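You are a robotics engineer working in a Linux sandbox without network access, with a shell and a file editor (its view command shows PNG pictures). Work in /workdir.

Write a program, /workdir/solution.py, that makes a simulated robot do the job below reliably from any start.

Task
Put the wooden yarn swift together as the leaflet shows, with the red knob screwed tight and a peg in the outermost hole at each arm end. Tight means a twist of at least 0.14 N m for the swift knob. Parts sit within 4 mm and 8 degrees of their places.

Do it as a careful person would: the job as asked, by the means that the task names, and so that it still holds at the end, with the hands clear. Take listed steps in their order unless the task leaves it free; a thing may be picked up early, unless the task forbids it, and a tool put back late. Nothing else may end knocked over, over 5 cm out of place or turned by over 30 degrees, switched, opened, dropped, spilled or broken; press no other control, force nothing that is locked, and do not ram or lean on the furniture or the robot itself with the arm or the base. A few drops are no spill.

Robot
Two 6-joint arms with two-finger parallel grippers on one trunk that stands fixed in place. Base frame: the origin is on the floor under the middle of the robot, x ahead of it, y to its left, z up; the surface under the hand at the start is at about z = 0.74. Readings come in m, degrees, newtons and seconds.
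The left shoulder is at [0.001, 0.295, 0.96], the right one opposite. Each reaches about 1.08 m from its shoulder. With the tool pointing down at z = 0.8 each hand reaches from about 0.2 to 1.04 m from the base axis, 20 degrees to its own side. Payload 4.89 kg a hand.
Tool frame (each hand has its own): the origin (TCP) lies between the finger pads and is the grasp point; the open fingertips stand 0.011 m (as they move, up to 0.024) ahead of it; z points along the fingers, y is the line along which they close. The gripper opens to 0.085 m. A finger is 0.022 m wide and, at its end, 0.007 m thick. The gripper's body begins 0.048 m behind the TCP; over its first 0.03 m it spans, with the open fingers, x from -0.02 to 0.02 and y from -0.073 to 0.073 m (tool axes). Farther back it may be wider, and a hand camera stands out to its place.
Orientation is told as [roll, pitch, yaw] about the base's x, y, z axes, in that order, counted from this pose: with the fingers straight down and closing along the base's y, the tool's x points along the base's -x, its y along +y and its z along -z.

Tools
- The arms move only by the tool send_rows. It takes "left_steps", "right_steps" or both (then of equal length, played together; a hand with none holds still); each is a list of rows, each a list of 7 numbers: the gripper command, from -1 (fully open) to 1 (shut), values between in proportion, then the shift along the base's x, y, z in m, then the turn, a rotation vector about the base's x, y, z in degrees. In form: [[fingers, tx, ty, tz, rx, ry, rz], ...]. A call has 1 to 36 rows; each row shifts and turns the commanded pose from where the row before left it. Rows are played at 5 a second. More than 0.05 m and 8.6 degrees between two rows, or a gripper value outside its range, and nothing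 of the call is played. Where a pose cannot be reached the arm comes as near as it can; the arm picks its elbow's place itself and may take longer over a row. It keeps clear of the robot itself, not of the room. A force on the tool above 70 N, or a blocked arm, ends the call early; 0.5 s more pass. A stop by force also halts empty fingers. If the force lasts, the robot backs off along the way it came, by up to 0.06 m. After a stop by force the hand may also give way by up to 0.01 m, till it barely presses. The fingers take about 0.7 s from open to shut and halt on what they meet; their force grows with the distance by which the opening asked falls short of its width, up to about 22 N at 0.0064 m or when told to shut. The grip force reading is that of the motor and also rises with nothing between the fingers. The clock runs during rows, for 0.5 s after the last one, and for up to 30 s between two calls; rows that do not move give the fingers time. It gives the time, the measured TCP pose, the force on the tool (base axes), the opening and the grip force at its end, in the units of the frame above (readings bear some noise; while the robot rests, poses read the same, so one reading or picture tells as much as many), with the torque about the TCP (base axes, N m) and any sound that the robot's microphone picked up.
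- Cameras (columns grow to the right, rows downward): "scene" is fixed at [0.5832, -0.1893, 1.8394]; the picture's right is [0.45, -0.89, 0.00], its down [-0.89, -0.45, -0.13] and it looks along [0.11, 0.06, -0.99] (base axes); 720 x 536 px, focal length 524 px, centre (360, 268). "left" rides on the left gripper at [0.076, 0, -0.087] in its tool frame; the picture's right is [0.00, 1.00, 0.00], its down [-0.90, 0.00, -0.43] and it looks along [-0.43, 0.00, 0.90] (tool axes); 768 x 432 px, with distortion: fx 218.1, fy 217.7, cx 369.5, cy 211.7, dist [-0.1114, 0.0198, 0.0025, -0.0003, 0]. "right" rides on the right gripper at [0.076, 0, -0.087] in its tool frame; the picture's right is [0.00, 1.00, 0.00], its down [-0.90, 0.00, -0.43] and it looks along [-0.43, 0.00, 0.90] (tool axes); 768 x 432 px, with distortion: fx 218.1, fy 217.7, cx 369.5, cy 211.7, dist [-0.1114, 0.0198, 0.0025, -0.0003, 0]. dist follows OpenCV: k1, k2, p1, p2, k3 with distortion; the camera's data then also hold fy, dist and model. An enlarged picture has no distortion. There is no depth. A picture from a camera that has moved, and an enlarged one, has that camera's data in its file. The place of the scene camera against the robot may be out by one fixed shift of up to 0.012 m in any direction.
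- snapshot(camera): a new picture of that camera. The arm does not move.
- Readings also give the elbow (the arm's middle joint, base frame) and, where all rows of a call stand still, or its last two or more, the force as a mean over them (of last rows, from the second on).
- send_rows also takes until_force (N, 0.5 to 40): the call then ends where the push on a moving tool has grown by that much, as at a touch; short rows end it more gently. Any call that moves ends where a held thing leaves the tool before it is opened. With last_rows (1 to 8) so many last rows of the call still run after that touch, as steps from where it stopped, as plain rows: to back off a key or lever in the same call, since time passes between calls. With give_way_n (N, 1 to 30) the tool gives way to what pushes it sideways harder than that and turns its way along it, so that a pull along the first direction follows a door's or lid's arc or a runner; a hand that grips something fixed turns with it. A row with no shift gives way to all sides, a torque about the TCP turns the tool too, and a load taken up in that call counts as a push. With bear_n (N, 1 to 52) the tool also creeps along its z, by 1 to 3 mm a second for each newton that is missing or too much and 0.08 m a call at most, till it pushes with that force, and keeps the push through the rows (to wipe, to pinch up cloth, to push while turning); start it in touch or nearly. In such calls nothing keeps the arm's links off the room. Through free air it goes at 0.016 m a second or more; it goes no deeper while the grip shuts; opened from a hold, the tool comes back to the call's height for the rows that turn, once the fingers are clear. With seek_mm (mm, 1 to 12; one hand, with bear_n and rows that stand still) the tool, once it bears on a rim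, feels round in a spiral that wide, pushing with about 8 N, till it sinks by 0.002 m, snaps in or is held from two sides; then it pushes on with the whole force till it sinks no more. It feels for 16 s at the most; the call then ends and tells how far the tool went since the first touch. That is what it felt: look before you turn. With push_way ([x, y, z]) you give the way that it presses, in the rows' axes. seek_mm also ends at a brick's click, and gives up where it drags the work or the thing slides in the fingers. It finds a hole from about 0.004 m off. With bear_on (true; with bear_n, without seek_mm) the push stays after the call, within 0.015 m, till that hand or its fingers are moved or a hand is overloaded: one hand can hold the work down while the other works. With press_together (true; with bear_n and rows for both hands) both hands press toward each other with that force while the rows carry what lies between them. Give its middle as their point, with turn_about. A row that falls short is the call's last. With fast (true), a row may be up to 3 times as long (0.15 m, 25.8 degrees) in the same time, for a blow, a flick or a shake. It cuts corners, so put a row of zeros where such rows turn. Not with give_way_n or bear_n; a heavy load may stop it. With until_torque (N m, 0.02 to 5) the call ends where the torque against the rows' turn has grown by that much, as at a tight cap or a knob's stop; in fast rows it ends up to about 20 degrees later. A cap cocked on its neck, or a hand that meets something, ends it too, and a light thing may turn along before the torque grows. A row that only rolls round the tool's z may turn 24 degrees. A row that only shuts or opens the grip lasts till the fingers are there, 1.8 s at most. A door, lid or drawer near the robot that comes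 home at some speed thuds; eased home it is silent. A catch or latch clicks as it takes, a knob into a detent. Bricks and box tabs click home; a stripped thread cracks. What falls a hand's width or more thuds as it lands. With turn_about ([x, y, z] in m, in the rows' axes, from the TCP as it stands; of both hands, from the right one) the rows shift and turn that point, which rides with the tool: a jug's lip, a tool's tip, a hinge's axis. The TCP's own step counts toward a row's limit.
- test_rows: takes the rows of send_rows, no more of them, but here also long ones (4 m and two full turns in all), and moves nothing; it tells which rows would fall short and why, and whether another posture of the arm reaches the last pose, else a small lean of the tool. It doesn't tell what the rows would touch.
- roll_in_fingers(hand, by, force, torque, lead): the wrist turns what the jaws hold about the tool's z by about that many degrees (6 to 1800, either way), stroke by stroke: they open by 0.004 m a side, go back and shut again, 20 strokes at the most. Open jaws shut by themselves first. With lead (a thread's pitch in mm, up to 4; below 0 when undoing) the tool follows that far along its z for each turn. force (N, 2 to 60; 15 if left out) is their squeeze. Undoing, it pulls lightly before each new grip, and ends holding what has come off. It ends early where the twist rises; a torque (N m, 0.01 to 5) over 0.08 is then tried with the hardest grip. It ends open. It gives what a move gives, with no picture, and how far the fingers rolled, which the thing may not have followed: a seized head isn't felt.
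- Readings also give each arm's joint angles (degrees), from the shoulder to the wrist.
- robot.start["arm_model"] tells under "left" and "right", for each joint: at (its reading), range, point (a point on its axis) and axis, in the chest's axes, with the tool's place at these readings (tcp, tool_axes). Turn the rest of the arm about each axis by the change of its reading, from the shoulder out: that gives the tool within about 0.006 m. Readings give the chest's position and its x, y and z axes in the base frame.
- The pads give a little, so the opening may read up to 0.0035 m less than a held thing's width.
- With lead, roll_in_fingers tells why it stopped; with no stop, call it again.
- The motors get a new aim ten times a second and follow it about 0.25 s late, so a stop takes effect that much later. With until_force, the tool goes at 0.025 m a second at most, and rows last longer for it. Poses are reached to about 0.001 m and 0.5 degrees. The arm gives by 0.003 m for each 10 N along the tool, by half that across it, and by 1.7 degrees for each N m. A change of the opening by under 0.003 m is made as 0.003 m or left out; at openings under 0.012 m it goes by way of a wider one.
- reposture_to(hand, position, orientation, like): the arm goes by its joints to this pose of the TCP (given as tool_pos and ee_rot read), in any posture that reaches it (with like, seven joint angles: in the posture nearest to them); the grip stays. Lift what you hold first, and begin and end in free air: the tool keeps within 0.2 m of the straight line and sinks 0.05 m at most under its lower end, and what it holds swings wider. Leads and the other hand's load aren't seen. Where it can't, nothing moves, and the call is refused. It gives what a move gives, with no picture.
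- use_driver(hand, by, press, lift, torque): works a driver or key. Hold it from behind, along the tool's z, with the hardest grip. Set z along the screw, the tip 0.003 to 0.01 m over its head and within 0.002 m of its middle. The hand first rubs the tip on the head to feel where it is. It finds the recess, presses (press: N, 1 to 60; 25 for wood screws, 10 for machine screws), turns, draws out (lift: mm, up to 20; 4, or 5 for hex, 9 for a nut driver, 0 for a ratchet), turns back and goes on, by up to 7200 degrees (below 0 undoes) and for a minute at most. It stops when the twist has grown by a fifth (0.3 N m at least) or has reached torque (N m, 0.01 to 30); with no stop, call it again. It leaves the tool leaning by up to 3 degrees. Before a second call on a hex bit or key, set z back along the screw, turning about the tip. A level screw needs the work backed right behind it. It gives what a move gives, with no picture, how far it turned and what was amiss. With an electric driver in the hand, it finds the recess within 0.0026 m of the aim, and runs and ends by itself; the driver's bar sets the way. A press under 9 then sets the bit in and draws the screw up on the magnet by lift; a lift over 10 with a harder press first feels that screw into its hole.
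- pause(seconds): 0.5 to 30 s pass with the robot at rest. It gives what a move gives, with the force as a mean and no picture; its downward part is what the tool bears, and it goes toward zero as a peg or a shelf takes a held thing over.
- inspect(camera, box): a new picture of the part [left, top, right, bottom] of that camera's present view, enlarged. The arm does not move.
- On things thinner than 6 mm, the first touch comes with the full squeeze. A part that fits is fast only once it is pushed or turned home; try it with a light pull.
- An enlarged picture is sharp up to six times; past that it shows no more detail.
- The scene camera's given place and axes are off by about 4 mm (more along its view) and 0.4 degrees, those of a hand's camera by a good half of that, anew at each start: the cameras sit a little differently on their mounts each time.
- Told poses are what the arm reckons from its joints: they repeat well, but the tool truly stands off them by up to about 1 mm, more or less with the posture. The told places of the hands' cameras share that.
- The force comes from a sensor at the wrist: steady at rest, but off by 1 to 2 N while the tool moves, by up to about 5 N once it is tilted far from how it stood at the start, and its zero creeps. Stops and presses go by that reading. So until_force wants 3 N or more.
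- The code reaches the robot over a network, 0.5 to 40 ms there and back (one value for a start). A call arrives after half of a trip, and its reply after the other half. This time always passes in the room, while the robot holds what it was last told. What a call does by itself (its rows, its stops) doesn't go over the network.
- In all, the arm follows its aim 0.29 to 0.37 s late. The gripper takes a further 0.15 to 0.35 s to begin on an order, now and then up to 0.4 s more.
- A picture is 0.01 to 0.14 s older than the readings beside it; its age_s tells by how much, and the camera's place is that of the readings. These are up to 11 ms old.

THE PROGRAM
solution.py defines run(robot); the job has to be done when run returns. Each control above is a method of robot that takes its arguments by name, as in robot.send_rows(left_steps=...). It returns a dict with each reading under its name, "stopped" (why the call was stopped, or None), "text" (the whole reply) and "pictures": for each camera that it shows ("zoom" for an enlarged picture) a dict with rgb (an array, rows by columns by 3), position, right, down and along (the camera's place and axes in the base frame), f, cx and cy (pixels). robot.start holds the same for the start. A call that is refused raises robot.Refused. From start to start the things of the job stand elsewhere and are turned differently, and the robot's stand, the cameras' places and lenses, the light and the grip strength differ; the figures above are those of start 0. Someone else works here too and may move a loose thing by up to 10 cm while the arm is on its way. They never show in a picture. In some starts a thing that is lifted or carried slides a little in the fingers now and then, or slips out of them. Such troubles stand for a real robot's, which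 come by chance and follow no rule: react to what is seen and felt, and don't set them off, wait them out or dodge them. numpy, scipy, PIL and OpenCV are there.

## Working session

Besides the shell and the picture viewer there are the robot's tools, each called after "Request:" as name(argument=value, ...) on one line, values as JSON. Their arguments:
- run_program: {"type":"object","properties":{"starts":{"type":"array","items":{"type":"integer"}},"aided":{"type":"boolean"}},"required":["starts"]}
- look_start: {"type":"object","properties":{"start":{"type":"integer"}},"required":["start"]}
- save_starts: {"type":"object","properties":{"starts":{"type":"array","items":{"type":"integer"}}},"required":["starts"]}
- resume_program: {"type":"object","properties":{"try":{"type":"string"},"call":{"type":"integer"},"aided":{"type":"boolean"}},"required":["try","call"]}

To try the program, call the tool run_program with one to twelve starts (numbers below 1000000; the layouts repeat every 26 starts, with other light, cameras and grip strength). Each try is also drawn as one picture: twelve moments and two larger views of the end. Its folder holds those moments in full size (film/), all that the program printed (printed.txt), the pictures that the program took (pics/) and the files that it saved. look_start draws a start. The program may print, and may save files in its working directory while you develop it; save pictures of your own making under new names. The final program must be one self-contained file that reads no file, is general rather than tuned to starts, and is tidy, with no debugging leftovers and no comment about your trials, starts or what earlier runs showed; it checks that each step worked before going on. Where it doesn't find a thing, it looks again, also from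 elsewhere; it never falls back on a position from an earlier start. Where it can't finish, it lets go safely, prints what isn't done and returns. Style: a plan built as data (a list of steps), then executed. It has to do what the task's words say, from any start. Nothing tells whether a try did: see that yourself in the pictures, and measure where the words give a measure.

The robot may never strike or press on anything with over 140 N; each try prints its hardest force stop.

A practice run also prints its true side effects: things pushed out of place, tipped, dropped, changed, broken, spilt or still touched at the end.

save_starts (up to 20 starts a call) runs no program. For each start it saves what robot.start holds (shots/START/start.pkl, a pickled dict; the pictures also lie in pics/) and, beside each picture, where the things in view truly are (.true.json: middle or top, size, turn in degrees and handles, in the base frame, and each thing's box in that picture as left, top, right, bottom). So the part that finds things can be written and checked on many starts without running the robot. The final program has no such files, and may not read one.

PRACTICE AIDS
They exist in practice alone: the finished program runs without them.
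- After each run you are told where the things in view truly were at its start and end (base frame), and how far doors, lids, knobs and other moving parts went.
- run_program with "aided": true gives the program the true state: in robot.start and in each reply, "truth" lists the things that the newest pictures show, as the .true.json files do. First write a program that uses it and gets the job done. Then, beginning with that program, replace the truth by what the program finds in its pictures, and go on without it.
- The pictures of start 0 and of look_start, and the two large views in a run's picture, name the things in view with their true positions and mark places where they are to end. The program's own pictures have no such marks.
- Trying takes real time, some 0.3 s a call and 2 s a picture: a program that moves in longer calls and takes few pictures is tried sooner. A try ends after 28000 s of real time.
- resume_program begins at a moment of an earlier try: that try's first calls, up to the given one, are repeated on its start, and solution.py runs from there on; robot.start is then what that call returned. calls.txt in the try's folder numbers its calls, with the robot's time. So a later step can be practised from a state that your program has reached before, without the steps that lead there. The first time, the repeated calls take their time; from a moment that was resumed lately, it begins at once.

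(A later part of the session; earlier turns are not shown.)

```bash
cd /workdir; ls; wc -l src/*; cat build.sh; ls runs | tail -40
```

```text
build.sh
data
pics
runs
scratch
shots
solution.py
src
start0
  107 src/a_geometry.py
  316 src/b_shapes.py
  238 src/c_vision.py
  100 src/d_map.py
  165 src/e_hand.py
  231 src/f_bench.py
  198 src/g_looking.py
  397 src/h_steps.py
   44 src/i_plan.py
 1796 total
#!/bin/bash
# usage: build.sh [final | dev [run_dir step [extra.py]]]
cd /workdir; cat src/*.py > solution.py
if [ "$1" != final ]; then cat scratch/hook.py >> solution.py
 [ -n "$2" ] && [ "$2" != - ] && echo "RESUME = ('/workdir/runs/$2', $3)" >> solution.py
 [ -n "$4" ] && cat $4 >> solution.py
fi
mkdir -p /tmp/b; cd /tmp/b; python /workdir/solution.py
032_start4
033_start4
034_start4
035_start0
035_start1
035_start10
035_start2
035_start3
035_start5
035_start6
035_start7
035_start8
035_start9
036_start4
037_start4
038_start4
039_start0
039_start1
039_start10
039_start11
039_start12
039_start2
039_start3
039_start5
039_start6
039_start7
039_start8
039_start9
040_start13
040_start14
040_start15
040_start16
040_start17
040_start18
040_start19
040_start20
040_start21
040_start22
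040_start7
040_start9
```

```bash
cd /workdir; cat src/a_geometry.py src/b_shapes.py
```

```text
"""Put the wooden yarn swift together as its leaflet shows.

The hand cameras find every part by fitting its outline to the picture. A plan (a list of
steps) then builds the swift on a spot that both arms reach. Each step looks, grips, measures
how the part sits in the fingers, feels it into its seat and checks the result.

Lengths are in metres and angles in degrees. A pose is a 4 x 4 matrix in the base frame.
"""
import itertools
from collections import namedtuple

import cv2
import numpy as np
from scipy.spatial.transform import Rotation

MM = 0.001
UP = np.array([0.0, 0.0, 1.0])
TABLE = 0.74


class Trouble(Exception):
    """A step went wrong in a way that another try may mend."""


class Stuck(Exception):
    """The job cannot be carried further."""


# ---------------------------------------------------------------- poses

def pose_of(position=(0, 0, 0), rotation=None):
    pose = np.eye(4)
    pose[:3, 3] = position
    if rotation is not None:
        pose[:3, :3] = rotation
    return pose


def turn(vector):
    """The rotation matrix of a rotation vector."""
    return Rotation.from_rotvec(np.asarray(vector, float), degrees=True).as_matrix()


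def turn_between(start, end):
    """The rotation vector that takes one rotation matrix to another."""
    return Rotation.from_matrix(end @ start.T).as_rotvec(degrees=True)


def level(x, y, z, yaw=0.0):
    return pose_of((x, y, z), turn(UP * yaw))


def nudge(pose, step):
    """The pose after a shift and a turn (six numbers) in its own axes."""
    return pose @ pose_of(step[:3], turn(step[3:6]))


def shifted(pose, shift):
    return pose_of(shift) @ pose


def raised(pose, height):
    return shifted(pose, UP * height)


def inverse(pose):
    return np.linalg.inv(pose)


def apply(pose, points):
    return np.asarray(points, float) @ pose[:3, :3].T + pose[:3, 3]


def unit(vectors):
    return vectors / (np.linalg.norm(vectors, axis=-1, keepdims=True) + 1e-12)


def ramp(values, zero, one):
    return np.clip((values - zero) / (one - zero), 0, 1)


def bearing(vector):
    return np.degrees(np.arctan2(vector[1], vector[0]))


def along(yaw):
    return np.array([np.cos(np.radians(yaw)), np.sin(np.radians(yaw)), 0.0])


def yaw_of(pose):
    return bearing(pose[:3, 0])


def wrap(angle, period=360.0):
    return (angle + period / 2) % period - period / 2


def slant(pose):
    """How far the z axis of a pose stands off the vertical."""
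    return np.degrees(np.arccos(np.clip(pose[2, 2], -1, 1)))


def apart(a, b):
    """The level distance between two poses."""
    return np.linalg.norm(a[:2, 3] - b[:2, 3])


# ---------------------------------------------------------------- shapes

# How the colour (log brightness, log red/green, log green/blue) changes on crossing an edge
# outward. ANY takes a change of whatever kind.
ANY, RED, YELLOW, HOLE, PAPER = range(5)
CHANGE = np.array([[0, 0, 0], [0, -2, 0], [0, 0, -1.5], [0.3, 1.4, 0], [-0.8, 1.5, 2]], np.float32)

Edges = namedtuple("Edges", "points tangents outward kinds groups")


def edges_of(points, tangents, outward, kinds, group):
    count = len(points)
    return Edges(points, np.broadcast_to(tangents, (count, 3)), np.broadcast_to(outward, (count, 3)),
                 np.broadcast_to(kinds, count), np.full(count, group, "U8"))


def join(parts):
    return Edges(*(np.concatenate(column) for column in zip(*parts)))


def choose(edges, keep):
    return Edges(*(column[keep] for column in edges))


def line_edge(a, b, outward, kind, group, spacing=4 * MM):
    a, b = np.asarray(a, float), np.asarray(b, float)
    count = max(2, int(np.linalg.norm(b - a) / spacing))
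    shares = (np.arange(count) + 0.5) / count
    return edges_of(a + np.outer(shares, b - a), unit(b - a), outward, kind, group)


def ring(radius):
    """Outward and tangent directions round a level circle."""
    angles = np.linspace(0, 2 * np.pi, int(np.clip(radius / MM * 4, 24, 64)), endpoint=False)
    outward = np.stack([np.cos(angles), np.sin(angles), 0 * angles], 1)
    return outward, np.cross(UP, outward)


def crossing(starts, rays, low, high):
    """The stretch of each ray that lies between the bounds on all the given axes."""
    rays = np.where(np.abs(rays) < 1e-9, 1e-9, rays)
    first, second = (low - starts) / rays, (high - starts) / rays
    return np.minimum(first, second).max(-1), np.maximum(first, second).min(-1)


class Piece:
    """Part of a shape. It may show edges, block the sight and take up room."""

    def outline(self, eye):
        return []

    def hides(self, points, eye):
        return np.zeros(len(points), bool)

    def distance(self, points):
        return np.full(points.shape[:-1], np.inf)


class Block(Piece):
    """A box between two corners."""

    def __init__(self, low, high):
        self.low, self.high = np.array(low) * MM, np.array(high) * MM

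    def hides(self, points, eye):
        enter, leave = crossing(points, eye - points, self.low + 0.2 * MM, self.high - 0.2 * MM)
        return np.maximum(enter, 0) < np.minimum(leave, 1)

    def distance(self, points):
        return np.linalg.norm(np.maximum(0, np.maximum(self.low - points, points - self.high)), axis=-1)


class Prism(Piece):
    """A profile in the x-z plane (counter-clockwise, a group name for each side), drawn along y."""

    def __init__(self, profile, groups, width, kind):
        self.profile, self.groups = np.array(profile, float) * MM, groups
        self.half, self.kind = width * MM / 2, kind

    def outline(self, eye):
        corners = np.insert(self.profile, 1, 0, axis=1)
        runs = np.roll(corners, -1, 0) - corners
        normals = unit(np.cross(runs, [0, 1, 0])) * -1
        facing = np.einsum("ij,ij->i", normals, eye - corners) > 0
        found = []
        for i, (corner, run, group) in enumerate(zip(corners, runs, self.groups)):
            for side in (np.array([0, 1, 0]), np.array([0, -1, 0])):
                start, side_seen = corner + side * self.half, eye @ side > self.half
                if facing[i] or side_seen:
                    kind = ANY if facing[i] and side_seen else self.kind
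                    outward = side if facing[i] else normals[i]
                    found.append(line_edge(start, start + run, outward, kind, group))
            convex = runs[i] @ normals[i - 1] < 0
            both = facing[i] and facing[i - 1]
            if both or (convex and (facing[i] or facing[i - 1])):
                names = {group, self.groups[i - 1]}
                name = "end" if "notch" not in names else "lip" if corner[2] == corners[:, 2].max() else "notch"
                kind = self.kind if name == "end" and not both else ANY
                across = np.array([0, self.half, 0])
                outward = normals[i - 1] if facing[i] else normals[i]
                found.append(line_edge(corner - across, corner + across, outward, kind, name, 2.5 * MM))
        return found


class Lathe(Piece):
    """A turned body on a vertical axis; the profile lists (radius, height) from the bottom up."""

    def __init__(self, profile, kind, group="body", at=(0, 0, 0), creases=()):
        self.profile, self.at = np.array(profile, float) * MM, np.array(at, float) * MM
        self.kind, self.group, self.creases = kind, group, creases

    def hides(self, points, eye):
        starts, rays = points - self.at, eye - points
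        a = np.sum(rays[:, :2] ** 2, 1) + 1e-12
        b = np.sum(starts[:, :2] * rays[:, :2], 1)
        hidden = np.zeros(len(points), bool)
        for (r0, z0), (r1, z1) in zip(self.profile, self.profile[1:]):
            if z1 > z0:
                spread = b * b - a * (np.sum(starts[:, :2] ** 2, 1) - (min(r0, r1) - 0.2 * MM) ** 2)
                root = np.sqrt(np.maximum(spread, 0))
                enter, leave = crossing(starts[:, 2:], rays[:, 2:], z0 + 0.1 * MM, z1 - 0.1 * MM)
                enter, leave = np.maximum(enter, (-b - root) / a), np.minimum(leave, (-b + root) / a)
                hidden |= (spread > 0) & (np.maximum(enter, 0) < np.minimum(leave, 1))
        return hidden

    def distance(self, points):
        local, (radii, heights) = points - self.at, self.profile.T
        beside = np.linalg.norm(local[..., :2], axis=-1) - radii.max()
        beyond = np.maximum(heights[0] - local[..., 2], local[..., 2] - heights[-1])
        return np.hypot(np.maximum(beside, 0), np.maximum(beyond, 0))

    def outline(self, eye):
        eye = eye - self.at
        profile = np.vstack([[0, self.profile[0, 1]], self.profile, [0, self.profile[-1, 1]]])
        runs = np.diff(profile, axis=0)
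        normals = unit(np.stack([runs[:, 1], -runs[:, 0]], 1))
        found = []
        for i, (radius, height) in enumerate(self.profile):
            outward, tangents = ring(radius)
            points = outward * radius + UP * height
            faces = [outward * n[0] + UP * n[1] for n in normals[i:i + 2]]
            below, above = (np.sum(face * (eye - points), 1) > 0 for face in faces)
            rim = (below != above) & (runs[i + 1] @ normals[i] < 0)
            crease = below & above & (i in self.creases)
            edges = edges_of(points + self.at, tangents, faces[0] + faces[1],
                             np.where(rim, self.kind, ANY), self.group)
            found.append(choose(edges, rim | crease))
        for (r0, z0), (r1, z1), (nr, nz) in zip(profile, profile[1:], normals):
            cosine = (r0 - nz * (eye[2] - z0) / nr) / np.hypot(*eye[:2]) if z1 - z0 > 2 * MM else 1
            if abs(cosine) < 1:
                for sign in (1, -1):
                    side = along(bearing(eye) + sign * np.degrees(np.arccos(cosine)))
                    found.append(line_edge(self.at + side * r0 + UP * z0, self.at + side * r1 + UP * z1,
                                           side, self.kind, self.group, 1.5 * MM))
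        return found


class Hole(Piece):
    """The round mouth of a hole in a face that looks up (or down, with way = -1)."""

    def __init__(self, at, diameter, group="hole", kind=HOLE, way=1):
        self.at, self.radius = np.array(at, float) * MM, diameter * MM / 2
        self.group, self.kind, self.way = group, kind, way

    def outline(self, eye):
        outward, tangents = ring(self.radius)
        edges = edges_of(self.at + outward * self.radius, tangents, outward, self.kind, self.group)
        return [edges] if (eye - self.at)[2] * self.way > 0 else []


class Sheet(Piece):
    """A sheet of paper that leans back on a stand."""

    def __init__(self, corners):
        self.corners = np.array(corners, float) * MM

    def outline(self, eye):
        middle = self.corners.mean(0)
        return [line_edge(a, b, unit((a + b) / 2 - middle), PAPER, "body", 8 * MM)
                for a, b in zip(self.corners[:3], self.corners[1:])]

    def distance(self, points):
        top, bottom = self.corners[:2]
        front = unit(np.cross(bottom - top, [0, 1, 0])) * -1
        gaps = [(points - bottom) @ front, -points[..., 0], np.abs(points[..., 1]) - top[1], points[..., 2] - top[2]]
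        return np.maximum(np.max(gaps, 0), 0)


class Shape:
    """A rigid thing: its pieces, and the size of the upright box round it (x, y, height)."""

    def __init__(self, size, *pieces, round_=False):
        self.size, self.pieces, self.round = np.array(size, float) * MM, pieces, round_
        self.height = self.size[2]

    def hides(self, pose, points, eye):
        back = inverse(pose)
        points, eye = apply(back, points), apply(back, eye)
        return np.any([piece.hides(points, eye) for piece in self.pieces], 0)

    def outline(self, pose, eye):
        """The edges seen from the eye, in the thing's own axes."""
        near = apply(inverse(pose), eye)
        edges = join([edge for piece in self.pieces for edge in piece.outline(near)])
        return choose(edges, ~self.hides(pose, apply(pose, edges.points), eye))

    def distance(self, pose, points):
        points = apply(inverse(pose), points)
        return np.min([piece.distance(points) for piece in self.pieces], 0)

    def hull(self):
        """Points along the edges of the box round the thing, or round its rims."""
        if self.round:
            rim = ring(self.size[0] / 2)[0][::4] * self.size[0] / 2
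        else:
            xs, half = np.linspace(-0.5, 0.5, int(self.size[0] / 0.01)) * self.size[0], self.size[1] / 2
            rim = np.array([(x, y, 0) for x in xs for y in (-half, half)])
        return np.vstack([rim + UP * z for z in np.linspace(0, self.height, 2 + int(self.height / 0.025))])


class Member(Piece):
    """A whole shape as a piece of a bigger one."""

    def __init__(self, shape, pose):
        self.shape, self.pose = shape, pose

    def outline(self, eye):
        edges, rotation = self.shape.outline(self.pose, eye), self.pose[:3, :3]
        return [Edges(apply(self.pose, edges.points), edges.tangents @ rotation.T, edges.outward @ rotation.T,
                      np.where(edges.kinds == HOLE, HOLE, ANY), edges.groups)]

    def hides(self, points, eye):
        return self.shape.hides(self.pose, points, eye)


def group(base, members):
    """Several (shape, pose) pairs as one shape that has its origin at the base pose."""
    return Shape((0, 0, 0), *(Member(shape, inverse(base) @ pose) for shape, pose in members))


def bar(length, width, height, notch, notch_up, *extras):
    """A bar along x with a half-lap notch in its middle."""
    end, gap, half = length / 2, notch / 2, height / 2
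    if notch_up:
        profile = [(-end, 0), (end, 0), (end, height), (gap, height), (gap, half), (-gap, half),
                   (-gap, height), (-end, height)]
        groups = ["side", "end", "side", "notch", "notch", "notch", "side", "end"]
    else:
        profile = [(-end, 0), (-gap, 0), (-gap, half), (gap, half), (gap, 0), (end, 0),
                   (end, height), (-end, height)]
        groups = ["side", "notch", "notch", "notch", "side", "end", "side", "end"]
    web = (0, half) if notch_up else (half, height)
    return Shape((length, width, height), Prism(profile, groups, width, RED),
                 Block((-end, -width / 2, 0), (-gap, width / 2, height)),
                 Block((gap, -width / 2, 0), (end, width / 2, height)),
                 Block((-gap - 1, -width / 2, web[0]), (gap + 1, width / 2, web[1])), *extras)


def sockets():
    return [Hole((side * x, 0, 18), 10.7, "sockets") for side in (1, -1) for x in (110, 150, 190)]


# The kit, in millimetres. Each thing has its origin in the middle of its underside.
PIN = Shape((8, 8, 83.3), Lathe([(4, 12), (4, 81.5), (3, 83.3)], ANY, "pin", creases=(2,)), round_=True)
PIN_FOOT = bar(300, 35.75, 24, 36.9, True, *PIN.pieces)
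CROSS_FOOT = bar(300, 35.75, 24, 36.9, False, Hole((0, 0, 24), 9.4))
LOWER_ARM = bar(419.7, 29.8, 18, 30.8, True, Hole((0, 0, 9), 9.1), *sockets())
UPPER_ARM = bar(419.7, 29.8, 18, 30.8, False, Hole((0, 0, 18), 9.1), *sockets())
SPACER = Shape((41.6, 41.6, 22), Lathe([(20.5, 0), (20.8, 0.3), (20.8, 21.7), (20.5, 22)], RED, creases=(3,)),
               Hole((0, 0, 22), 9), round_=True)
WASHER = Shape((32, 32, 3), Lathe([(15.7, 0), (16, 0.3), (16, 2.7), (15.7, 3)], YELLOW),
               Hole((0, 0, 3), 9, kind=ANY), round_=True)
KNOB = Shape((34, 34, 26), Lathe([(10.6, 0), (10.6, 7), (17, 7), (17, 21), (13, 26)], RED, creases=(4,)),
             round_=True)
PEG = Shape((16, 16, 102), Lathe([(3.9, 0), (4.8, 2.3), (4.8, 16), (8, 16), (8, 86), (6.7, 90), (8.3, 96),
                                  (5.8, 102)], ANY), round_=True)
RACK = Shape((104, 200, 22),
             Prism([(-52, 0), (52, 0), (52, 22), (12, 22), (12, 4), (-52, 4)],
                   ["side", "end", "side", "notch", "side", "end"], 200, YELLOW),
             Block((-52, -100, 0), (52, 100, 4)), Block((12, -100, 0), (52, 100, 22)),
             *(Block((-50.5, y - 7, 0), (-8.5, y + 7, 14)) for y in (40, -40)))
RACK_PEGS = [level(32 * MM, y * MM, 6 * MM) for y in (75, 25, -25, -75)]
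RACK_WASHERS = [level(-29.5 * MM, y * MM, 14 * MM) for y in (40, -40)]
LEAFLET = Shape((148, 420, 265), Sheet([(148, 210, 265), (0, 210, 8), (0, -210, 8), (148, -210, 265)]))

PITCH = 1.25 * MM

# How the bars are turned against the pin foot, in the order in which they go on.
YAWS = {PIN_FOOT: 0, CROSS_FOOT: 90, LOWER_ARM: 45, UPPER_ARM: 135}


def reach_of_fingers(opening):
    """How far the fingertips stand ahead of the TCP."""
    return np.interp(opening / MM, [15, 30, 45, 60, 85], [23.6, 22.7, 20.9, 18.0, 10.0]) * MM


def gripper_shape(opening):
    """The gripper as it blocks its own camera's sight, in the tool's axes."""
    inner, tip = opening / MM / 2 - 0.5, reach_of_fingers(opening) / MM + 1
    blocks = [Block((-40, -40, -140), (40, 40, -70)), Block((-21, -40, -75), (21, 40, -46))]
    for side in (1, -1):
        for half, outer, front in ((12.5, inner + 14, tip), (18, 80, tip - 36)):
            near, far = sorted((side * inner, side * outer))
            blocks.append(Block((-half, near, -90), (half, far, front)))
    return Shape((0, 0, 0), *blocks)


def gripper_hull(opening):
    """Balls (x, y, z and radius in the tool's axes) that cover fingers, body, camera and wrist."""
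    inner, tip = opening / MM / 2, reach_of_fingers(opening) / MM
    balls = [(x, side * (inner + share * thick), tip - back, 0)
             for back, half, thick in ((0, 11, 7), (10, 11, 8), (22, 11, 10), (34, 13, 14), (46, 19, 25), (58, 19, 35))
             for x in np.linspace(-half, half, 5) for share in (0, 0.5, 1) for side in (1, -1)]
    balls += [(x, y, z, 8) for x in (-12, 0, 12) for y in np.linspace(-65, 65, 11) for z in (-56, -70)]
    balls += [(0, 0, -115, 45), (0, 0, -150, 45), (0, 0, -190, 48), (0, 0, -242, 65), (80, 0, -98, 33)]
    return np.array(balls) * MM
```

```bash
cd /workdir; cat src/e_hand.py
```

```text
# ---------------------------------------------------------------- the hands

DOWN = np.diag([-1.0, 1.0, -1.0])
WIDEST = 85 * MM


def tool_pose(position, yaw=0.0, lean=0.0):
    """The tool pointing down and leaning toward the yaw; its camera is on the side away from the yaw."""
    return pose_of(position, turn(UP * yaw) @ turn((0, -lean, 0)) @ DOWN)


class Hand:
    """One arm with its gripper and camera. It keeps track of the pose it was told and of what it holds."""

    def __init__(self, robot, name):
        self.robot, self.name = robot, name
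        model = robot.start["arm_model"][name]
        points, axes = np.array(model["point"]), np.array(model["axis"])
        self.base = points[0] + robot.start["chest position"]
        self.sideways = (points[5] - points[0]) @ axes[1]
        self.span = np.linalg.norm(np.cross(np.diff(points[[1, 3, 4]], axis=0), axes[1]), axis=1).sum()
        self.wrist = abs((points[6] - points[5]) @ axes[5])
        self.length = abs((model["tcp"] - points[5]) @ axes[6])
        self.offset = np.zeros(3)
        self.read(robot.start)
        self.aim, self.opening = self.pose, WIDEST
        self.lens = View(robot.start["pictures"][name])
        self.camera, self.mount = inverse(self.pose) @ self.lens.told, np.eye(4)
        self.held, self.hold, self.idle_push = None, None, 0.0

    def read(self, reply):
        angles = reply[f"{self.name}_ee_rot"]
        self.pose = pose_of(reply[f"{self.name}_tool_pos"] + self.offset,
                            Rotation.from_euler("xyz", angles, degrees=True).as_matrix() @ DOWN)
        self.width = reply[f"{self.name}_width"]
        self.push = reply[f"{self.name}_force"][2]
        self.twist = reply[f"{self.name}_torque"][2]

    def correct(self, mount, shift):
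        """Take over how the camera sits on its mount and how far the arm's reckoning is out."""
        self.mount, self.offset = mount, self.offset + shift
        self.pose, self.aim = shifted(self.pose, shift), shifted(self.aim, shift)

    def posture(self, pose):
        """For a tool pose: the share of its span that the arm needs, its heading and the tool's spin from that."""
        centre = pose[:3, 3] - self.length * pose[:3, 2] - self.base
        heading = bearing(centre) - np.degrees(np.arcsin(np.clip(self.sideways / np.hypot(*centre[:2]), -1, 1)))
        across = along(heading + 90)
        outward = unit(np.cross(pose[:3, 2], across))
        joint = centre - self.sideways * across - self.wrist * outward
        return np.linalg.norm(joint) / self.span, heading, bearing(-outward @ pose[:3, :2])

    def strain(self, pose):
        """How awkward a pose is for the arm; infinite where it is out of reach."""
        stretch, _, spin = self.posture(pose)
        if not 0.4 < stretch < 0.994 or abs(spin) > 170:
            return np.inf
        return 3 * ramp(stretch, 0.95, 0.994) ** 2 + (spin / 170) ** 2

    def drawn_in(self, pose):
        """The pose, brought toward the arm's base as far as is needed to reach it."""
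        while self.posture(pose)[0] > 0.996:
            pose = shifted(pose, along(self.posture(pose)[1]) * -MM)
        return pose

    def between(self, start, end, pace, turn_pace=8):
        """Poses on the way from one pose to another; the wrist never turns through its dead angle."""
        ends = []
        for pose in (start, end):
            _, heading, spin = self.posture(pose)
            lean = turn_between(turn(UP * (heading + spin)) @ DOWN, pose[:3, :3])
            ends.append(np.concatenate([pose[:3, 3], lean, [heading + spin]]))
        change = ends[1] - ends[0]
        count = max(np.linalg.norm(change[:3]) / pace, (np.linalg.norm(change[3:6]) + abs(change[6])) / turn_pace, 1)
        return [pose_of(v[:3], turn(v[3:6]) @ turn(UP * v[6]) @ DOWN)
                for v in np.linspace(*ends, int(np.ceil(count)) + 1)[1:]]

    def play(self, poses, **options):
        """Send the rows that lead through the poses. Returns why the arm stopped early, if it did."""
        fingers = 1 - 2 * self.opening / WIDEST
        for first in range(0, len(poses), 36):
            path = [self.aim, *poses[first:first + 36]]
            rows = [[float(value) for value in (fingers, *(b - a)[:3, 3], *turn_between(a[:3, :3], b[:3, :3]))]
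                    for a, b in zip(path, path[1:])]
            reply = self.robot.send_rows(**{f"{self.name}_steps": rows}, **options)
            self.read(reply)
            astray = np.linalg.norm((self.pose - path[-1])[:3, 3]) > 2.5 * MM
            self.aim = self.pose if reply["stopped"] or astray else path[-1]
            self.check_hold()
            if reply["stopped"]:
                return reply["stopped"]
        return None

    def check_hold(self):
        if self.held and self.width < self.held.shape.size[1] - 7 * MM:
            lost, self.held = self.held, None
            lost.pose = self.pose @ self.hold
            raise Trouble(f"the {lost.name} slipped out of the fingers")

    def move(self, *targets, pace=40 * MM):
        """Go through free air and come to rest."""
        for way in (targets, targets[-1:]):
            stops = [self.aim, *way]
            path = [self.drawn_in(pose) for a, b in zip(stops, stops[1:]) for pose in self.between(a, b, pace)]
            stopped = self.play(path + path[-1:] * 2)
            if stopped:
                break
            if np.linalg.norm((self.pose - path[-1])[:3, 3]) < 2.5 * MM:
                return
        raise Trouble(f"the {self.name} hand did not get where it was sent ({stopped})")

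    def sink(self, height, pace, force=4.0):
        """Go slowly straight down until the TCP is at a height, or to a touch. Returns whether there was one."""
        target = raised(self.aim, height - self.aim[2, 3])
        return self.play(self.between(self.aim, target, pace), until_force=force) is not None

    def press(self, poses, force, **options):
        """Go through some poses while pressing straight down."""
        return self.play(poses, bear_n=max(1.0, float(force + self.idle_push)), push_way=[0, 0, -1], **options)

    def roll(self, angle):
        """Turn what stands between the fingers, stroke by stroke. Returns whether it began to resist."""
        reply = self.robot.roll_in_fingers(hand=self.name, by=angle, force=15, torque=0.07, lead=PITCH / MM)
        self.read(reply)
        self.aim, self.opening = self.pose, self.width
        return reply["stopped"] is not None

    def swing(self, axis, angle, step):
        """Poses that turn the tool clockwise about an upright line through a point."""
        centre = pose_of(axis)
        return [centre @ level(0, 0, 0, -yaw) @ inverse(centre) @ self.aim for yaw in np.arange(0, angle + step / 2, step)]

    def settle(self, target, point=(0, 0, 0), play=0.4 * MM):
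        """Put a point of the tool right where a pose has it. Coming from one side makes the joints' friction repeat."""
        aside = UP * 5 * MM + along(self.posture(target)[1] + 90) * 2.5 * MM
        for gain in (1, 1, 0.7, 0.5):
            self.aim = shifted(self.aim, gain * (apply(self.pose, point) - apply(self.aim, point)))
            self.play([shifted(target, aside * share) for share in (1, 1, 1, 0.5, 0, 0)])
            if np.linalg.norm((apply(self.pose, point) - apply(target, point))[:2]) < play:
                break
        self.aim, self.idle_push = raised(self.aim, (self.pose - self.aim)[2, 3]), self.push

    def set_opening(self, opening):
        self.opening = min(opening, WIDEST)
        self.play([self.aim])

    def view(self, picture):
        view = View({**picture, "position": picture["position"] + self.offset}, self.mount)
        view.tool = view.told @ inverse(self.camera)
        view.blockers.append((gripper_shape(self.width), view.tool))
        return view

    def overview(self):
        return self.view(self.robot.snapshot(camera=self.name)["pictures"][self.name])

    def close_up(self, points):
        """An enlarged picture of the region round some points."""
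        pixels = self.lens.project(points, self.pose @ self.camera @ self.mount)
        low, high = np.clip(pixels.min(0), 0, self.lens.size), np.clip(pixels.max(0), 0, self.lens.size)
        half = np.minimum(np.maximum((high - low) / 2 + 6, (64, 36)), self.lens.size / 2)
        middle = np.clip((low + high) / 2, half, self.lens.size - half)
        box = [int(round(value)) for value in (*(middle - half), *(middle + half))]
        return self.view(self.robot.inspect(camera=self.name, box=box)["pictures"]["zoom"])
```

```bash
cd /workdir; cat src/f_bench.py
```

```text
# ---------------------------------------------------------------- what is where

class Thing:
    def __init__(self, name, shape):
        self.name, self.shape = name, shape
        self.pose, self.taken_from, self.seated, self.racked = None, None, False, False


def twins(shape, pose):
    """The poses in which a thing looks the same as in this one."""
    return [pose @ level(0, 0, 0, yaw) for yaw in range(0, 360, 10 if shape.round else 180)]


def middle_of(shape, pose, margin=0.0):
    """Points round the part of a thing that a close-up has to show."""
    half = np.minimum(shape.size[:2] / 2, 0.11 if shape is RACK else 0.03) + margin
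    return apply(pose, list(itertools.product((-half[0], half[0]), (-half[1], half[1]), (0, shape.height))))


class Bench:
    """The table, the things on it and the room between them."""

    def __init__(self):
        kit = [("rack", RACK), ("lower arm", LOWER_ARM), ("upper arm", UPPER_ARM), ("cross foot", CROSS_FOOT),
               ("pin foot", PIN_FOOT), ("knob", KNOB), ("spacer", SPACER), ("leaflet", LEAFLET)]
        self.things = [Thing(*entry) for entry in kit + [("washer", WASHER)] * 2 + [("peg", PEG)] * 4]
        self.map = None

    def one(self, shape):
        return next(thing for thing in self.things if thing.shape is shape)

    def besides(self, *left_out):
        """Shape and pose of each thing whose place is known, except these."""
        return [(thing.shape, thing.pose) for thing in self.things if thing.pose is not None and thing not in left_out]

    def near(self, pose, *left_out):
        """The things that may show beside or in front of something at a pose."""
        return [(shape, place) for shape, place in self.besides(*left_out) if shape.distance(place, pose[:3, 3]) < 0.13]

    def shift(self, things, old, new):
        """Things that move as one went from an old pose to a new one."""
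        for thing in things:
            thing.pose = new @ inverse(old) @ thing.pose

    def swift(self):
        return [thing for thing in self.things if thing.seated]

    def rotor(self):
        """The arms and the pegs in them."""
        return [thing for thing in self.swift() if thing.shape in (LOWER_ARM, UPPER_ARM, PEG)]

    def gap(self, balls, *left_out):
        """The least distance between some balls and the things."""
        middle = balls[:, :3].mean(0)
        extent = np.linalg.norm(balls[:, :3] - middle, axis=1).max() + 0.1
        return min([0.05] + [np.min(shape.distance(pose, balls[:, :3]) - balls[:, 3])
                             for shape, pose in self.besides(*left_out) if shape.distance(pose, middle) < extent])

    def room(self, tool, opening, *left_out):
        """How near the gripper comes to anything. Its fingertips may go right down to the table."""
        balls = gripper_hull(opening)
        balls[:, :3] = apply(tool, balls[:, :3])
        above = balls[:, 2] - balls[:, 3] - TABLE
        return min(self.gap(balls, *left_out), above[balls[:, 3] > 0].min() - 5 * MM) if above.min() > 0 else 0.0

    def room_for(self, thing, pose):
        """How near a carried thing comes to anything else."""
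        points = apply(pose, thing.shape.hull())
        return min(self.gap(np.pad(points, ((0, 0), (0, 1))), thing), points[:, 2].min() - TABLE)


# ---------------------------------------------------------------- ways to grip

HOVER = 45 * MM

# The tool's pose in the thing's axes, the opening of the fingers on it, and how awkward that is.
Grip = namedtuple("Grip", "tool width cost")

# The height at which the pads meet a thing, how far the fingertips reach below that, and the least height of the tips.
PADS = {SPACER: (14, 9, 3), KNOB: (15, 8, 3), WASHER: (1.5, 3, -4), PEG: (74, 23.5, 0)}

# How far the tool may lean either way in a grip that puts a round thing on the swift.
LEANS = {SPACER: (-35, 35), KNOB: (0, 0), WASHER: (-10, 10), PEG: (0, 35)}


def pitched_grip(shape, lean, pads, offset=0.0):
    """A grip across the thing's y, with the tool leaning about the line along which the fingers close."""
    height, depth, lowest = np.array(pads) * MM
    slope = np.radians(abs(lean))
    depth = min(depth, (height - lowest - 11 * MM * np.sin(slope)) / np.cos(slope))
    tool = nudge(tool_pose((offset, 0, height), 0, lean), (0, 0, depth - reach_of_fingers(shape.size[1]), 0, 0, 0))
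    return Grip(tool, shape.size[1], abs(lean) / 12)


def grips_of(shape, loose=False):
    """The grips with which a thing can be put on the swift or, if loose, merely be moved."""
    if shape.round:
        least, most = LEANS[shape] if not loose or shape in (WASHER, PEG) else (-55, 35)
        return [pitched_grip(shape, lean, PADS[shape]) for lean in (0, 10, -10, 18, -18, 26, -26, 35, -35, -45, -55)
                if least <= lean <= most]
    pads = (shape.height / MM / 2 + 2, shape.height / MM / 2 - 2, 3)
    ways = [(35, 0), (35, 12), (35, -12)] + [(-38, 0), (-38, 15), (-38, 28), (38, -28)] * loose
    return [pitched_grip(shape, lean, pads, offset * MM) for offset, lean in ways]


def presses_on(shape):
    """Ways to set both fingertips on top of a bar, so as to slide it."""
    opening = 60 * MM
    for lean, twist in itertools.product((0, 18, 32, -32, -45, -55), (0, 12, -12)):
        tool = tool_pose((0, 0, 0), 90 + twist, lean)
        corner = apply(tool, (np.sign(lean) * 11 * MM, 0, reach_of_fingers(opening) + MM))
        yield Grip(shifted(tool, UP * shape.height - corner), opening, abs(lean) / 20 + abs(twist) / 12)


Stance = namedtuple("Stance", "cost pose opening")


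def best_stance(bench, hand, thing, poses, tool, width, lift=HOVER):
    """Of several poses for a thing, the one where the hand has most reach and room, and the opening to use."""
    strains = [hand.strain(pose @ tool) + hand.strain(raised(pose @ tool, lift)) for pose in poses]
    best = Stance(np.inf, None, None)
    for index in np.argsort(strains):
        if strains[index] >= best.cost:
            break
        low = poses[index] @ tool
        for margin in np.array([7, 4.5, 2.5]) * MM:
            opening = width + 2 * margin
            room = min(bench.room(raised(low, height), gap, thing)
                       for height, gap in ((0, width), (0, opening), (0.02, opening), (0.045, opening)))
            cost = strains[index] + 6 * ramp(min(room, margin), 7 * MM, 0) ** 2 + ramp(room, 15 * MM, 0)
            if room > 1.5 * MM and cost < best.cost:
                best = Stance(cost, poses[index], opening)
            if room > margin:
                break
    return best


# ---------------------------------------------------------------- where to build

def footprint_gap(shape, pose, points):
    """The distance, seen from above, from points to a thing."""
    if shape.round:
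        return np.linalg.norm(points[..., :2] - apply(pose, UP * shape.height / 2)[:2], axis=-1) - shape.size[0] / 2
    local = (points[..., :2] - pose[:2, 3]) @ pose[:2, :2]
    if shape is LEAFLET:
        local = local - (LEAFLET.size[0] / 2, 0)
    return np.linalg.norm(np.maximum(np.abs(local) - shape.size[:2] / 2, 0), axis=-1)


def spine(shape, places, yaw=0.0):
    """For places (x, y, yaw), points along the middle line of a thing that lies there."""
    half = (shape.size[0] - shape.size[1]) / 2 + 6 * MM * (not shape.round)
    angles = np.radians(places[:, 2] + yaw)
    steps = np.linspace(-half, half, 1 + int(half / 0.012))
    return places[:, None, :2] + steps[:, None] * np.stack([np.cos(angles), np.sin(angles)], 1)[:, None]


def overreach(hand, points, reach):
    """How much farther than so far from the arm's base some points lie."""
    return np.linalg.norm(points[..., :2] - hand.base[:2], axis=-1) - reach


def places_on(bench, step, yaws):
    front, right, left = bench.map.top
    return np.array(list(itertools.product(np.arange(front, front + 0.42, step), np.arange(right, left, step), yaws)))


def choose_site(bench, hands):
    """The best spots to build on, each with the loose things that would be in the way there."""
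    foot, rack = bench.one(PIN_FOOT), bench.one(RACK)
    places = np.vstack([[*foot.pose[:2, 3], yaw_of(foot.pose)], places_on(bench, 0.01, np.arange(0, 180, 7.5))])
    far = np.max([overreach(hand, places, 0.85) for hand in hands], 0)
    moved = (np.arange(len(places)) > 0)[far < 0.035]
    places, far = places[far < 0.035], far[far < 0.035]
    bars = [(shape, spine(shape, places, yaw)) for shape, yaw in YAWS.items()]
    pegger = min(hands, key=lambda hand: overreach(hand, rack.pose[:3, 3], 0))
    farthest = np.max([overreach(pegger, points, 0.90).max(1) for _, points in bars[2:]], 0)
    inside = np.min([bench.map.inside(points).min(1) - shape.size[1] / 2 for shape, points in bars[:2]], 0)
    costs = 1.0 * moved + 2 * ramp(far, 0, 0.035) ** 2 + 3 * ramp(farthest, 0, 0.13) + 2 * ramp(inside, 0.05, 0.01) ** 2
    costs += ramp(np.min([bench.map.inside(points).min(1) for _, points in bars[2:]], 0), 0.04, -0.04)
    costs[(farthest > 0.13) | (inside < 0.008)] = np.inf
    blocked = {}
    earlier = {CROSS_FOOT: 1, SPACER: 2, LOWER_ARM: 2, UPPER_ARM: 3, KNOB: 4, RACK: 4, LEAFLET: 4}
    for thing in (thing for thing in bench.things if thing.shape in earlier):
        gap = np.min([footprint_gap(thing.shape, thing.pose, points).min(1) - shape.size[1] / 2
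                      for shape, points in bars[:earlier[thing.shape]]], 0)
        least = 0.03 if thing.shape in (RACK, LEAFLET) else 0.018
        crowding = 1.5 * ramp(gap, least + 0.035, least) ** 2
        blocked[thing] = gap < least
        costs += np.where(blocked[thing], np.inf if thing.shape in (RACK, LEAFLET) else 4 - thing.shape.round, crowding)
    return [(level(*places[i, :2], TABLE, places[i, 2]), [thing for thing in blocked if blocked[thing][i]])
            for i in np.argsort(costs)[:400:10] if np.isfinite(costs[i])]


def outline_at(site, thing):
    """The bars of the swift that a loose thing has to keep out of the way of."""
    count = 4 if thing.shape in (KNOB, WASHER, PEG) else 3 if thing.shape is UPPER_ARM else 2
    return [(shape, site @ level(0, 0, 0, yaw)) for shape, yaw in list(YAWS.items())[:count]]


def free_spots(bench, hands, thing, kept_free):
    """Places to put a thing down, away from other things and from what is kept free, the handiest first."""
    shape = thing.shape
    places = places_on(bench, 0.015, [0] if shape.round else np.arange(0, 180, 10))
    places = places[np.min([overreach(hand, places, 0.86) for hand in hands], 0) < 0]
    points = spine(shape, places)
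    gap = np.min([footprint_gap(*other, points).min(1) for other in bench.besides(thing) + kept_free], 0) - shape.size[1] / 2
    inside = bench.map.inside(points).min(1) - shape.size[1] / 2
    costs = 3 * ramp(gap, 0.06, 0.02) ** 2 + 2 * ramp(inside, 0.06, 0.01) ** 2 \
        + 3 * np.linalg.norm(places[:, :2] - thing.pose[:2, 3], axis=1)
    costs[(gap < 0.02) | (inside < 0.01)] = np.inf
    return [level(*places[i, :2], TABLE, places[i, 2]) for i in np.argsort(costs)[:60:6] if np.isfinite(costs[i])]


def slides_of(bench, hands, thing):
    """Straight shifts that bring a far bar near, the best first, each with the things that lie in its way."""
    shape, found = thing.shape, []
    for way, length in itertools.product(range(100, 270, 10), np.arange(0.02, 0.25, 0.01)):
        places = np.array([[*(thing.pose[:3, 3] + along(way) * step)[:2], yaw_of(thing.pose)]
                           for step in np.arange(0.01, length + MM, 0.01)])
        far = min(overreach(hand, places[-1], 0.89) for hand in hands)
        if far < 0.025:
            gaps = {other: footprint_gap(other.shape, other.pose, spine(shape, places)).min() - shape.size[1] / 2
                    for other in bench.things if other.pose is not None and other is not thing and not other.racked}
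            blockers = [other for other, gap in gaps.items() if gap < 8 * MM]
            if not any(other.seated or other.shape in (RACK, LEAFLET) for other in blockers):
                crowding = sum(ramp(gap, 0.03, 8 * MM) for gap in gaps.values())
                found.append((10 * length + ramp(far, 0, 0.025) + crowding + 2 * len(blockers), along(way) * length, blockers))
    return [entry[1:] for entry in sorted(found, key=lambda entry: entry[0])]
```

```bash
cd /workdir; cat src/g_looking.py
```

```text
# ---------------------------------------------------------------- moving about and looking

# Bars of one size: the one with its notch on top, and the one with its notch underneath.
LOOKALIKES = {shape: pair for pair in ((LOWER_ARM, UPPER_ARM), (PIN_FOOT, CROSS_FOOT)) for shape in pair}

# Where the hand cameras look the table over from: x, y for the left, y for the right, z, yaw for the left.
LOOKOUTS = [(0.63, 0.14, -0.40, 1.17, 0), (0.70, 0.24, -0.50, 1.13, -25), (0.66, 0.05, -0.31, 1.10, 20)]

# Views that show up a camera's mount: the tool's spin and lean, where in the picture the bar lies, and how far off.
CHECK_VIEWS = [(0, 0, 0, -0.3, 0.17), (-100, 0, 0.8, -0.6, 0.15), (0, -25, -0.8, 0, 0.2), (0, 25, -0.8, -0.6, 0.15),
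               (100, 25, 0.8, -0.6, 0.15), (100, -25, 0.8, 0, 0.2)]

PARKED = {"left": (0.50, 0.52, 1.05), "right": (0.50, -0.68, 1.05)}


class Looker:
    """Moves the hands about over the bench and finds out where things are."""

    def __init__(self, robot):
        self.robot, self.bench = robot, Bench()
        self.hands = [Hand(robot, name) for name in ("left", "right")]

    def room_on_way(self, hand, path):
        """How near the gripper and its load come to anything along a path."""
        rooms = [self.bench.room(pose, max(hand.opening, hand.width), hand.held) for pose in path]
        if hand.held:
            rooms += [self.bench.room_for(hand.held, pose @ hand.hold) for pose in path]
        return min(rooms)

    def travel(self, hand, target):
        """Rise no higher than is needed to pass over things, cross, and come down to the target."""
        for other in self.hands:
            if other is not hand and apart(target, pose_of(PARKED[hand.name])) > 0:
                self.park(other)
        self.cross(hand, target)

    def cross(self, hand, target):
        for floor in min(hand.aim[2, 3], target[2, 3]) + np.arange(0, 0.25, 0.012):
            start, end = (raised(pose, max(0.0, floor - pose[2, 3])) for pose in (hand.aim, target))
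            start, end = (hand.drawn_in(pose) for pose in (start, end))
            if self.room_on_way(hand, [start, *hand.between(start, end, 12 * MM, 3)]) > 14 * MM:
                break
        hand.move(start, end, target, pace=(25 if hand.held else 45) * MM)

    def park(self, hand):
        place = tool_pose(PARKED[hand.name])
        if apart(hand.aim, place) > 0.02:
            self.cross(hand, place)

    def look_over(self, lookout):
        """Map the table from a pair of wide pictures."""
        x, *ys, z, yaw = lookout
        for hand, y, side in zip(self.hands, ys, (1, -1)):
            if (hand.aim[1, 3] - y) * side < -0.05:
                self.park(hand)
        for hand, y, side in zip(self.hands, ys, (1, -1)):
            tool = tool_pose((0, 0, 0), side * yaw, 10)
            hand.opening = WIDEST
            self.cross(hand, shifted(tool, np.array((x, y, z)) - (tool @ hand.camera)[:3, 3]))
        table = TableMap([hand.overview() for hand in self.hands])
        if self.bench.map:
            table.top = self.bench.map.top
        self.bench.map = table

    def verify(self, thing, guess):
        """Fit a thing to the wide pictures near a guess, and judge that by a close-up and against its lookalike."""
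        shapes, others = LOOKALIKES.get(thing.shape, [thing.shape]), self.bench.near(guess, thing)
        turn_reach = 0 if thing.shape.round else 4
        wide = {shape: locate(self.bench.map.views_of(guess), shape, guess, 14 * MM, turn_reach, 3, others) for shape in shapes}
        if wide[thing.shape].score < 0.2:
            return wide[thing.shape]
        hand = min(self.hands, key=lambda hand: apart(hand.pose, guess))
        view = hand.close_up(middle_of(thing.shape, wide[thing.shape].pose, 15 * MM))
        close = {shape: locate([view], shape, wide[shape].pose, 4 * MM, turn_reach / 4, 3, others) for shape in shapes}
        scores = {shape: min((wide[shape].score + 2 * fit.score) / 3, fit.score + 0.1) for shape, fit in close.items()}
        likeliest = max(shapes, key=lambda shape: scores[shape] + 0.3 * close[shape].marks.get("lip", 0.35))
        pose = close[thing.shape].pose
        return Fit(level(*pose[:2, 3], TABLE, yaw_of(pose)), scores[thing.shape] * (likeliest is thing.shape), {})

    def find(self, thing):
        """Look for a loose thing where it last was and then wherever its colour shows."""
        guesses = [] if thing.pose is None else [level(*thing.pose[:2, 3], TABLE, yaw_of(thing.pose))]
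        thing.pose = None
        guesses += self.bench.map.patches(thing.shape, 3, taken=self.bench.besides())
        best = Fit(None, 0.0, {})
        for guess in guesses:
            if thing.shape is RACK and guess[0, 0] < 0:
                guess = guess @ level(0, 0, 0, 180)
            best = max(best, self.verify(thing, guess), key=lambda fit: fit.score)
            if best.score > 0.62:
                break
        thing.pose = best.pose if best.score > 0.45 else None

    def find_rack(self):
        """What stands in the rack goes along with it."""
        rack = self.bench.one(RACK)
        before = rack.pose
        self.find(rack)
        if rack.pose is None:
            rack.pose = before
        elif before is None:
            for shape, places in ((PEG, RACK_PEGS), (WASHER, RACK_WASHERS)):
                for thing, place in zip((thing for thing in self.bench.things if thing.shape is shape), places):
                    thing.pose, thing.racked = rack.pose @ place, True
        else:
            self.bench.shift([thing for thing in self.bench.things if thing.racked], before, rack.pose)

    def fit_body(self, views, things, reach, turn_reach):
        """Fit some parts of the swift as one body. Returns whether they show."""
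        base = self.bench.one(PIN_FOOT).pose
        body = group(base, [(thing.shape, thing.pose) for thing in things])
        fit = locate(views, body, base, reach, turn_reach, 1.0, self.bench.near(base, *things))
        if fit.score > 0.35:
            self.bench.shift(things, base, level(*fit.pose[:2, 3], TABLE, yaw_of(fit.pose)))
        return fit.score > 0.35

    def fit_swift(self, views, reach, turn_reach):
        """Fit what has been put together; its arms can turn against its feet."""
        swift, rotor = self.bench.swift(), self.bench.rotor()
        found = self.fit_body(views, swift, reach, turn_reach)
        if found and rotor:
            for things in (rotor, [thing for thing in swift if thing not in rotor]):
                self.fit_body(views, things, MM, turn_reach + 8)
        return found

    def survey(self):
        """Find everything, from further lookouts if something does not show from the first."""
        bench = self.bench
        wanted = [thing for thing in bench.things if not thing.seated and thing.shape is not LEAFLET]
        for lookout in LOOKOUTS:
            self.look_over(lookout)
            if bench.one(LEAFLET).pose is None:
                bench.one(LEAFLET).pose = bench.map.find_leaflet(View(self.robot.start["pictures"]["scene"])).pose
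            if bench.swift():
                views = bench.map.views_of(bench.one(PIN_FOOT).pose)
                self.fit_swift(views, 12 * MM, 4) or self.fit_swift(views, 0.11, 30)
            for thing in wanted:
                if thing.shape is RACK:
                    self.find_rack()
                elif not thing.racked:
                    self.find(thing)
            wanted = [thing for thing in wanted if thing.pose is None]
            if not wanted:
                return
        raise Stuck(f"the {wanted[0].name} is nowhere to be seen")

    def check_camera(self, hand, thing):
        """Work out how a camera sits on its mount, and how high its arm takes the table to be, from views of a bar."""
        middle = apply(thing.pose, UP * thing.shape.height)
        heading, views = hand.posture(tool_pose(middle))[1], []
        for spin, lean, *sight, distance in CHECK_VIEWS:
            tool = tool_pose((0, 0, 0), heading + spin, lean)
            tool = shifted(tool, middle - apply(tool @ hand.camera, unit(np.array([*sight, 1])) * distance))
            while self.bench.room(tool, WIDEST) < 20 * MM:
                tool = raised(tool, 15 * MM)
            if np.isfinite(hand.strain(tool)):
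                self.travel(hand, tool)
                views.append(hand.close_up(middle_of(thing.shape, thing.pose, 8 * MM)))
        mount, fits = calibrate(views, thing.shape, thing.pose, self.bench.near(thing.pose, thing))
        if sum(fit.score > 0.6 for fit in fits) < 4:
            raise Trouble(f"the {thing.name} did not show well enough to check the {hand.name} camera")
        hand.correct(mount, UP * (TABLE - fits[0].pose[2, 3]))

    def check_cameras(self):
        bars = [self.bench.one(shape) for shape in (LOWER_ARM, UPPER_ARM, CROSS_FOOT)]
        for hand in self.hands:
            self.check_camera(hand, min(bars, key=lambda bar: abs(overreach(hand, bar.pose[:3, 3], 0.6))))

    def look_at(self, hand, thing, reach=12 * MM):
        """Find a thing in a close-up near its last known place. Returns whether it is there."""
        shape, others = thing.shape, self.bench.near(thing.pose, thing)
        view = hand.close_up(middle_of(shape, thing.pose, reach))
        fit = locate([view], shape, thing.pose, reach, 0 if shape.round else 3, 1.0, others)
        if fit.score > 0.45:
            thing.pose = fit.pose
        return fit.score > 0.45

    def measure_hold(self, hand):
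        """See how the held thing sits between the pads: it can slide and tip there, but hardly twist."""
        thing = hand.held
        shape, guess = thing.shape, hand.pose @ hand.hold
        points = middle_of(shape, guess, 5 * MM) if shape is not PEG else apply(guess, PEG.hull()[:32] * (2, 2, 1))
        view = hand.close_up(points)
        guess, others = view.tool @ hand.hold, self.bench.near(guess, thing)
        spread = np.array([5, 0.5, 2.5, 0.8, 5, 0 if shape.round else 0.8])
        fit = refine([view], shape, guess, spread, 2.5 * MM, others)
        if fit.score < 0.7:
            slid = search([view], shape, guess, (15 * MM, 1.5 * MM), 0, others)
            fit = max(fit, refine([view], shape, slid, spread, 3 * MM, others), key=lambda fit: fit.score)
        if abs((inverse(guess) @ fit.pose)[2, 3]) < 1.5 * MM:
            tipped = not shape.round or slant(inverse(guess) @ fit.pose) > 3
            fit = refine([view], shape, fit.pose, spread * (1, 1, 0, tipped, tipped, 1), 1.5 * MM, others, prior=guess)
        if fit.score > 0.4:
            hand.hold = inverse(view.tool) @ fit.pose
        thing.pose = hand.pose @ hand.hold
        return fit.score > 0.4
```

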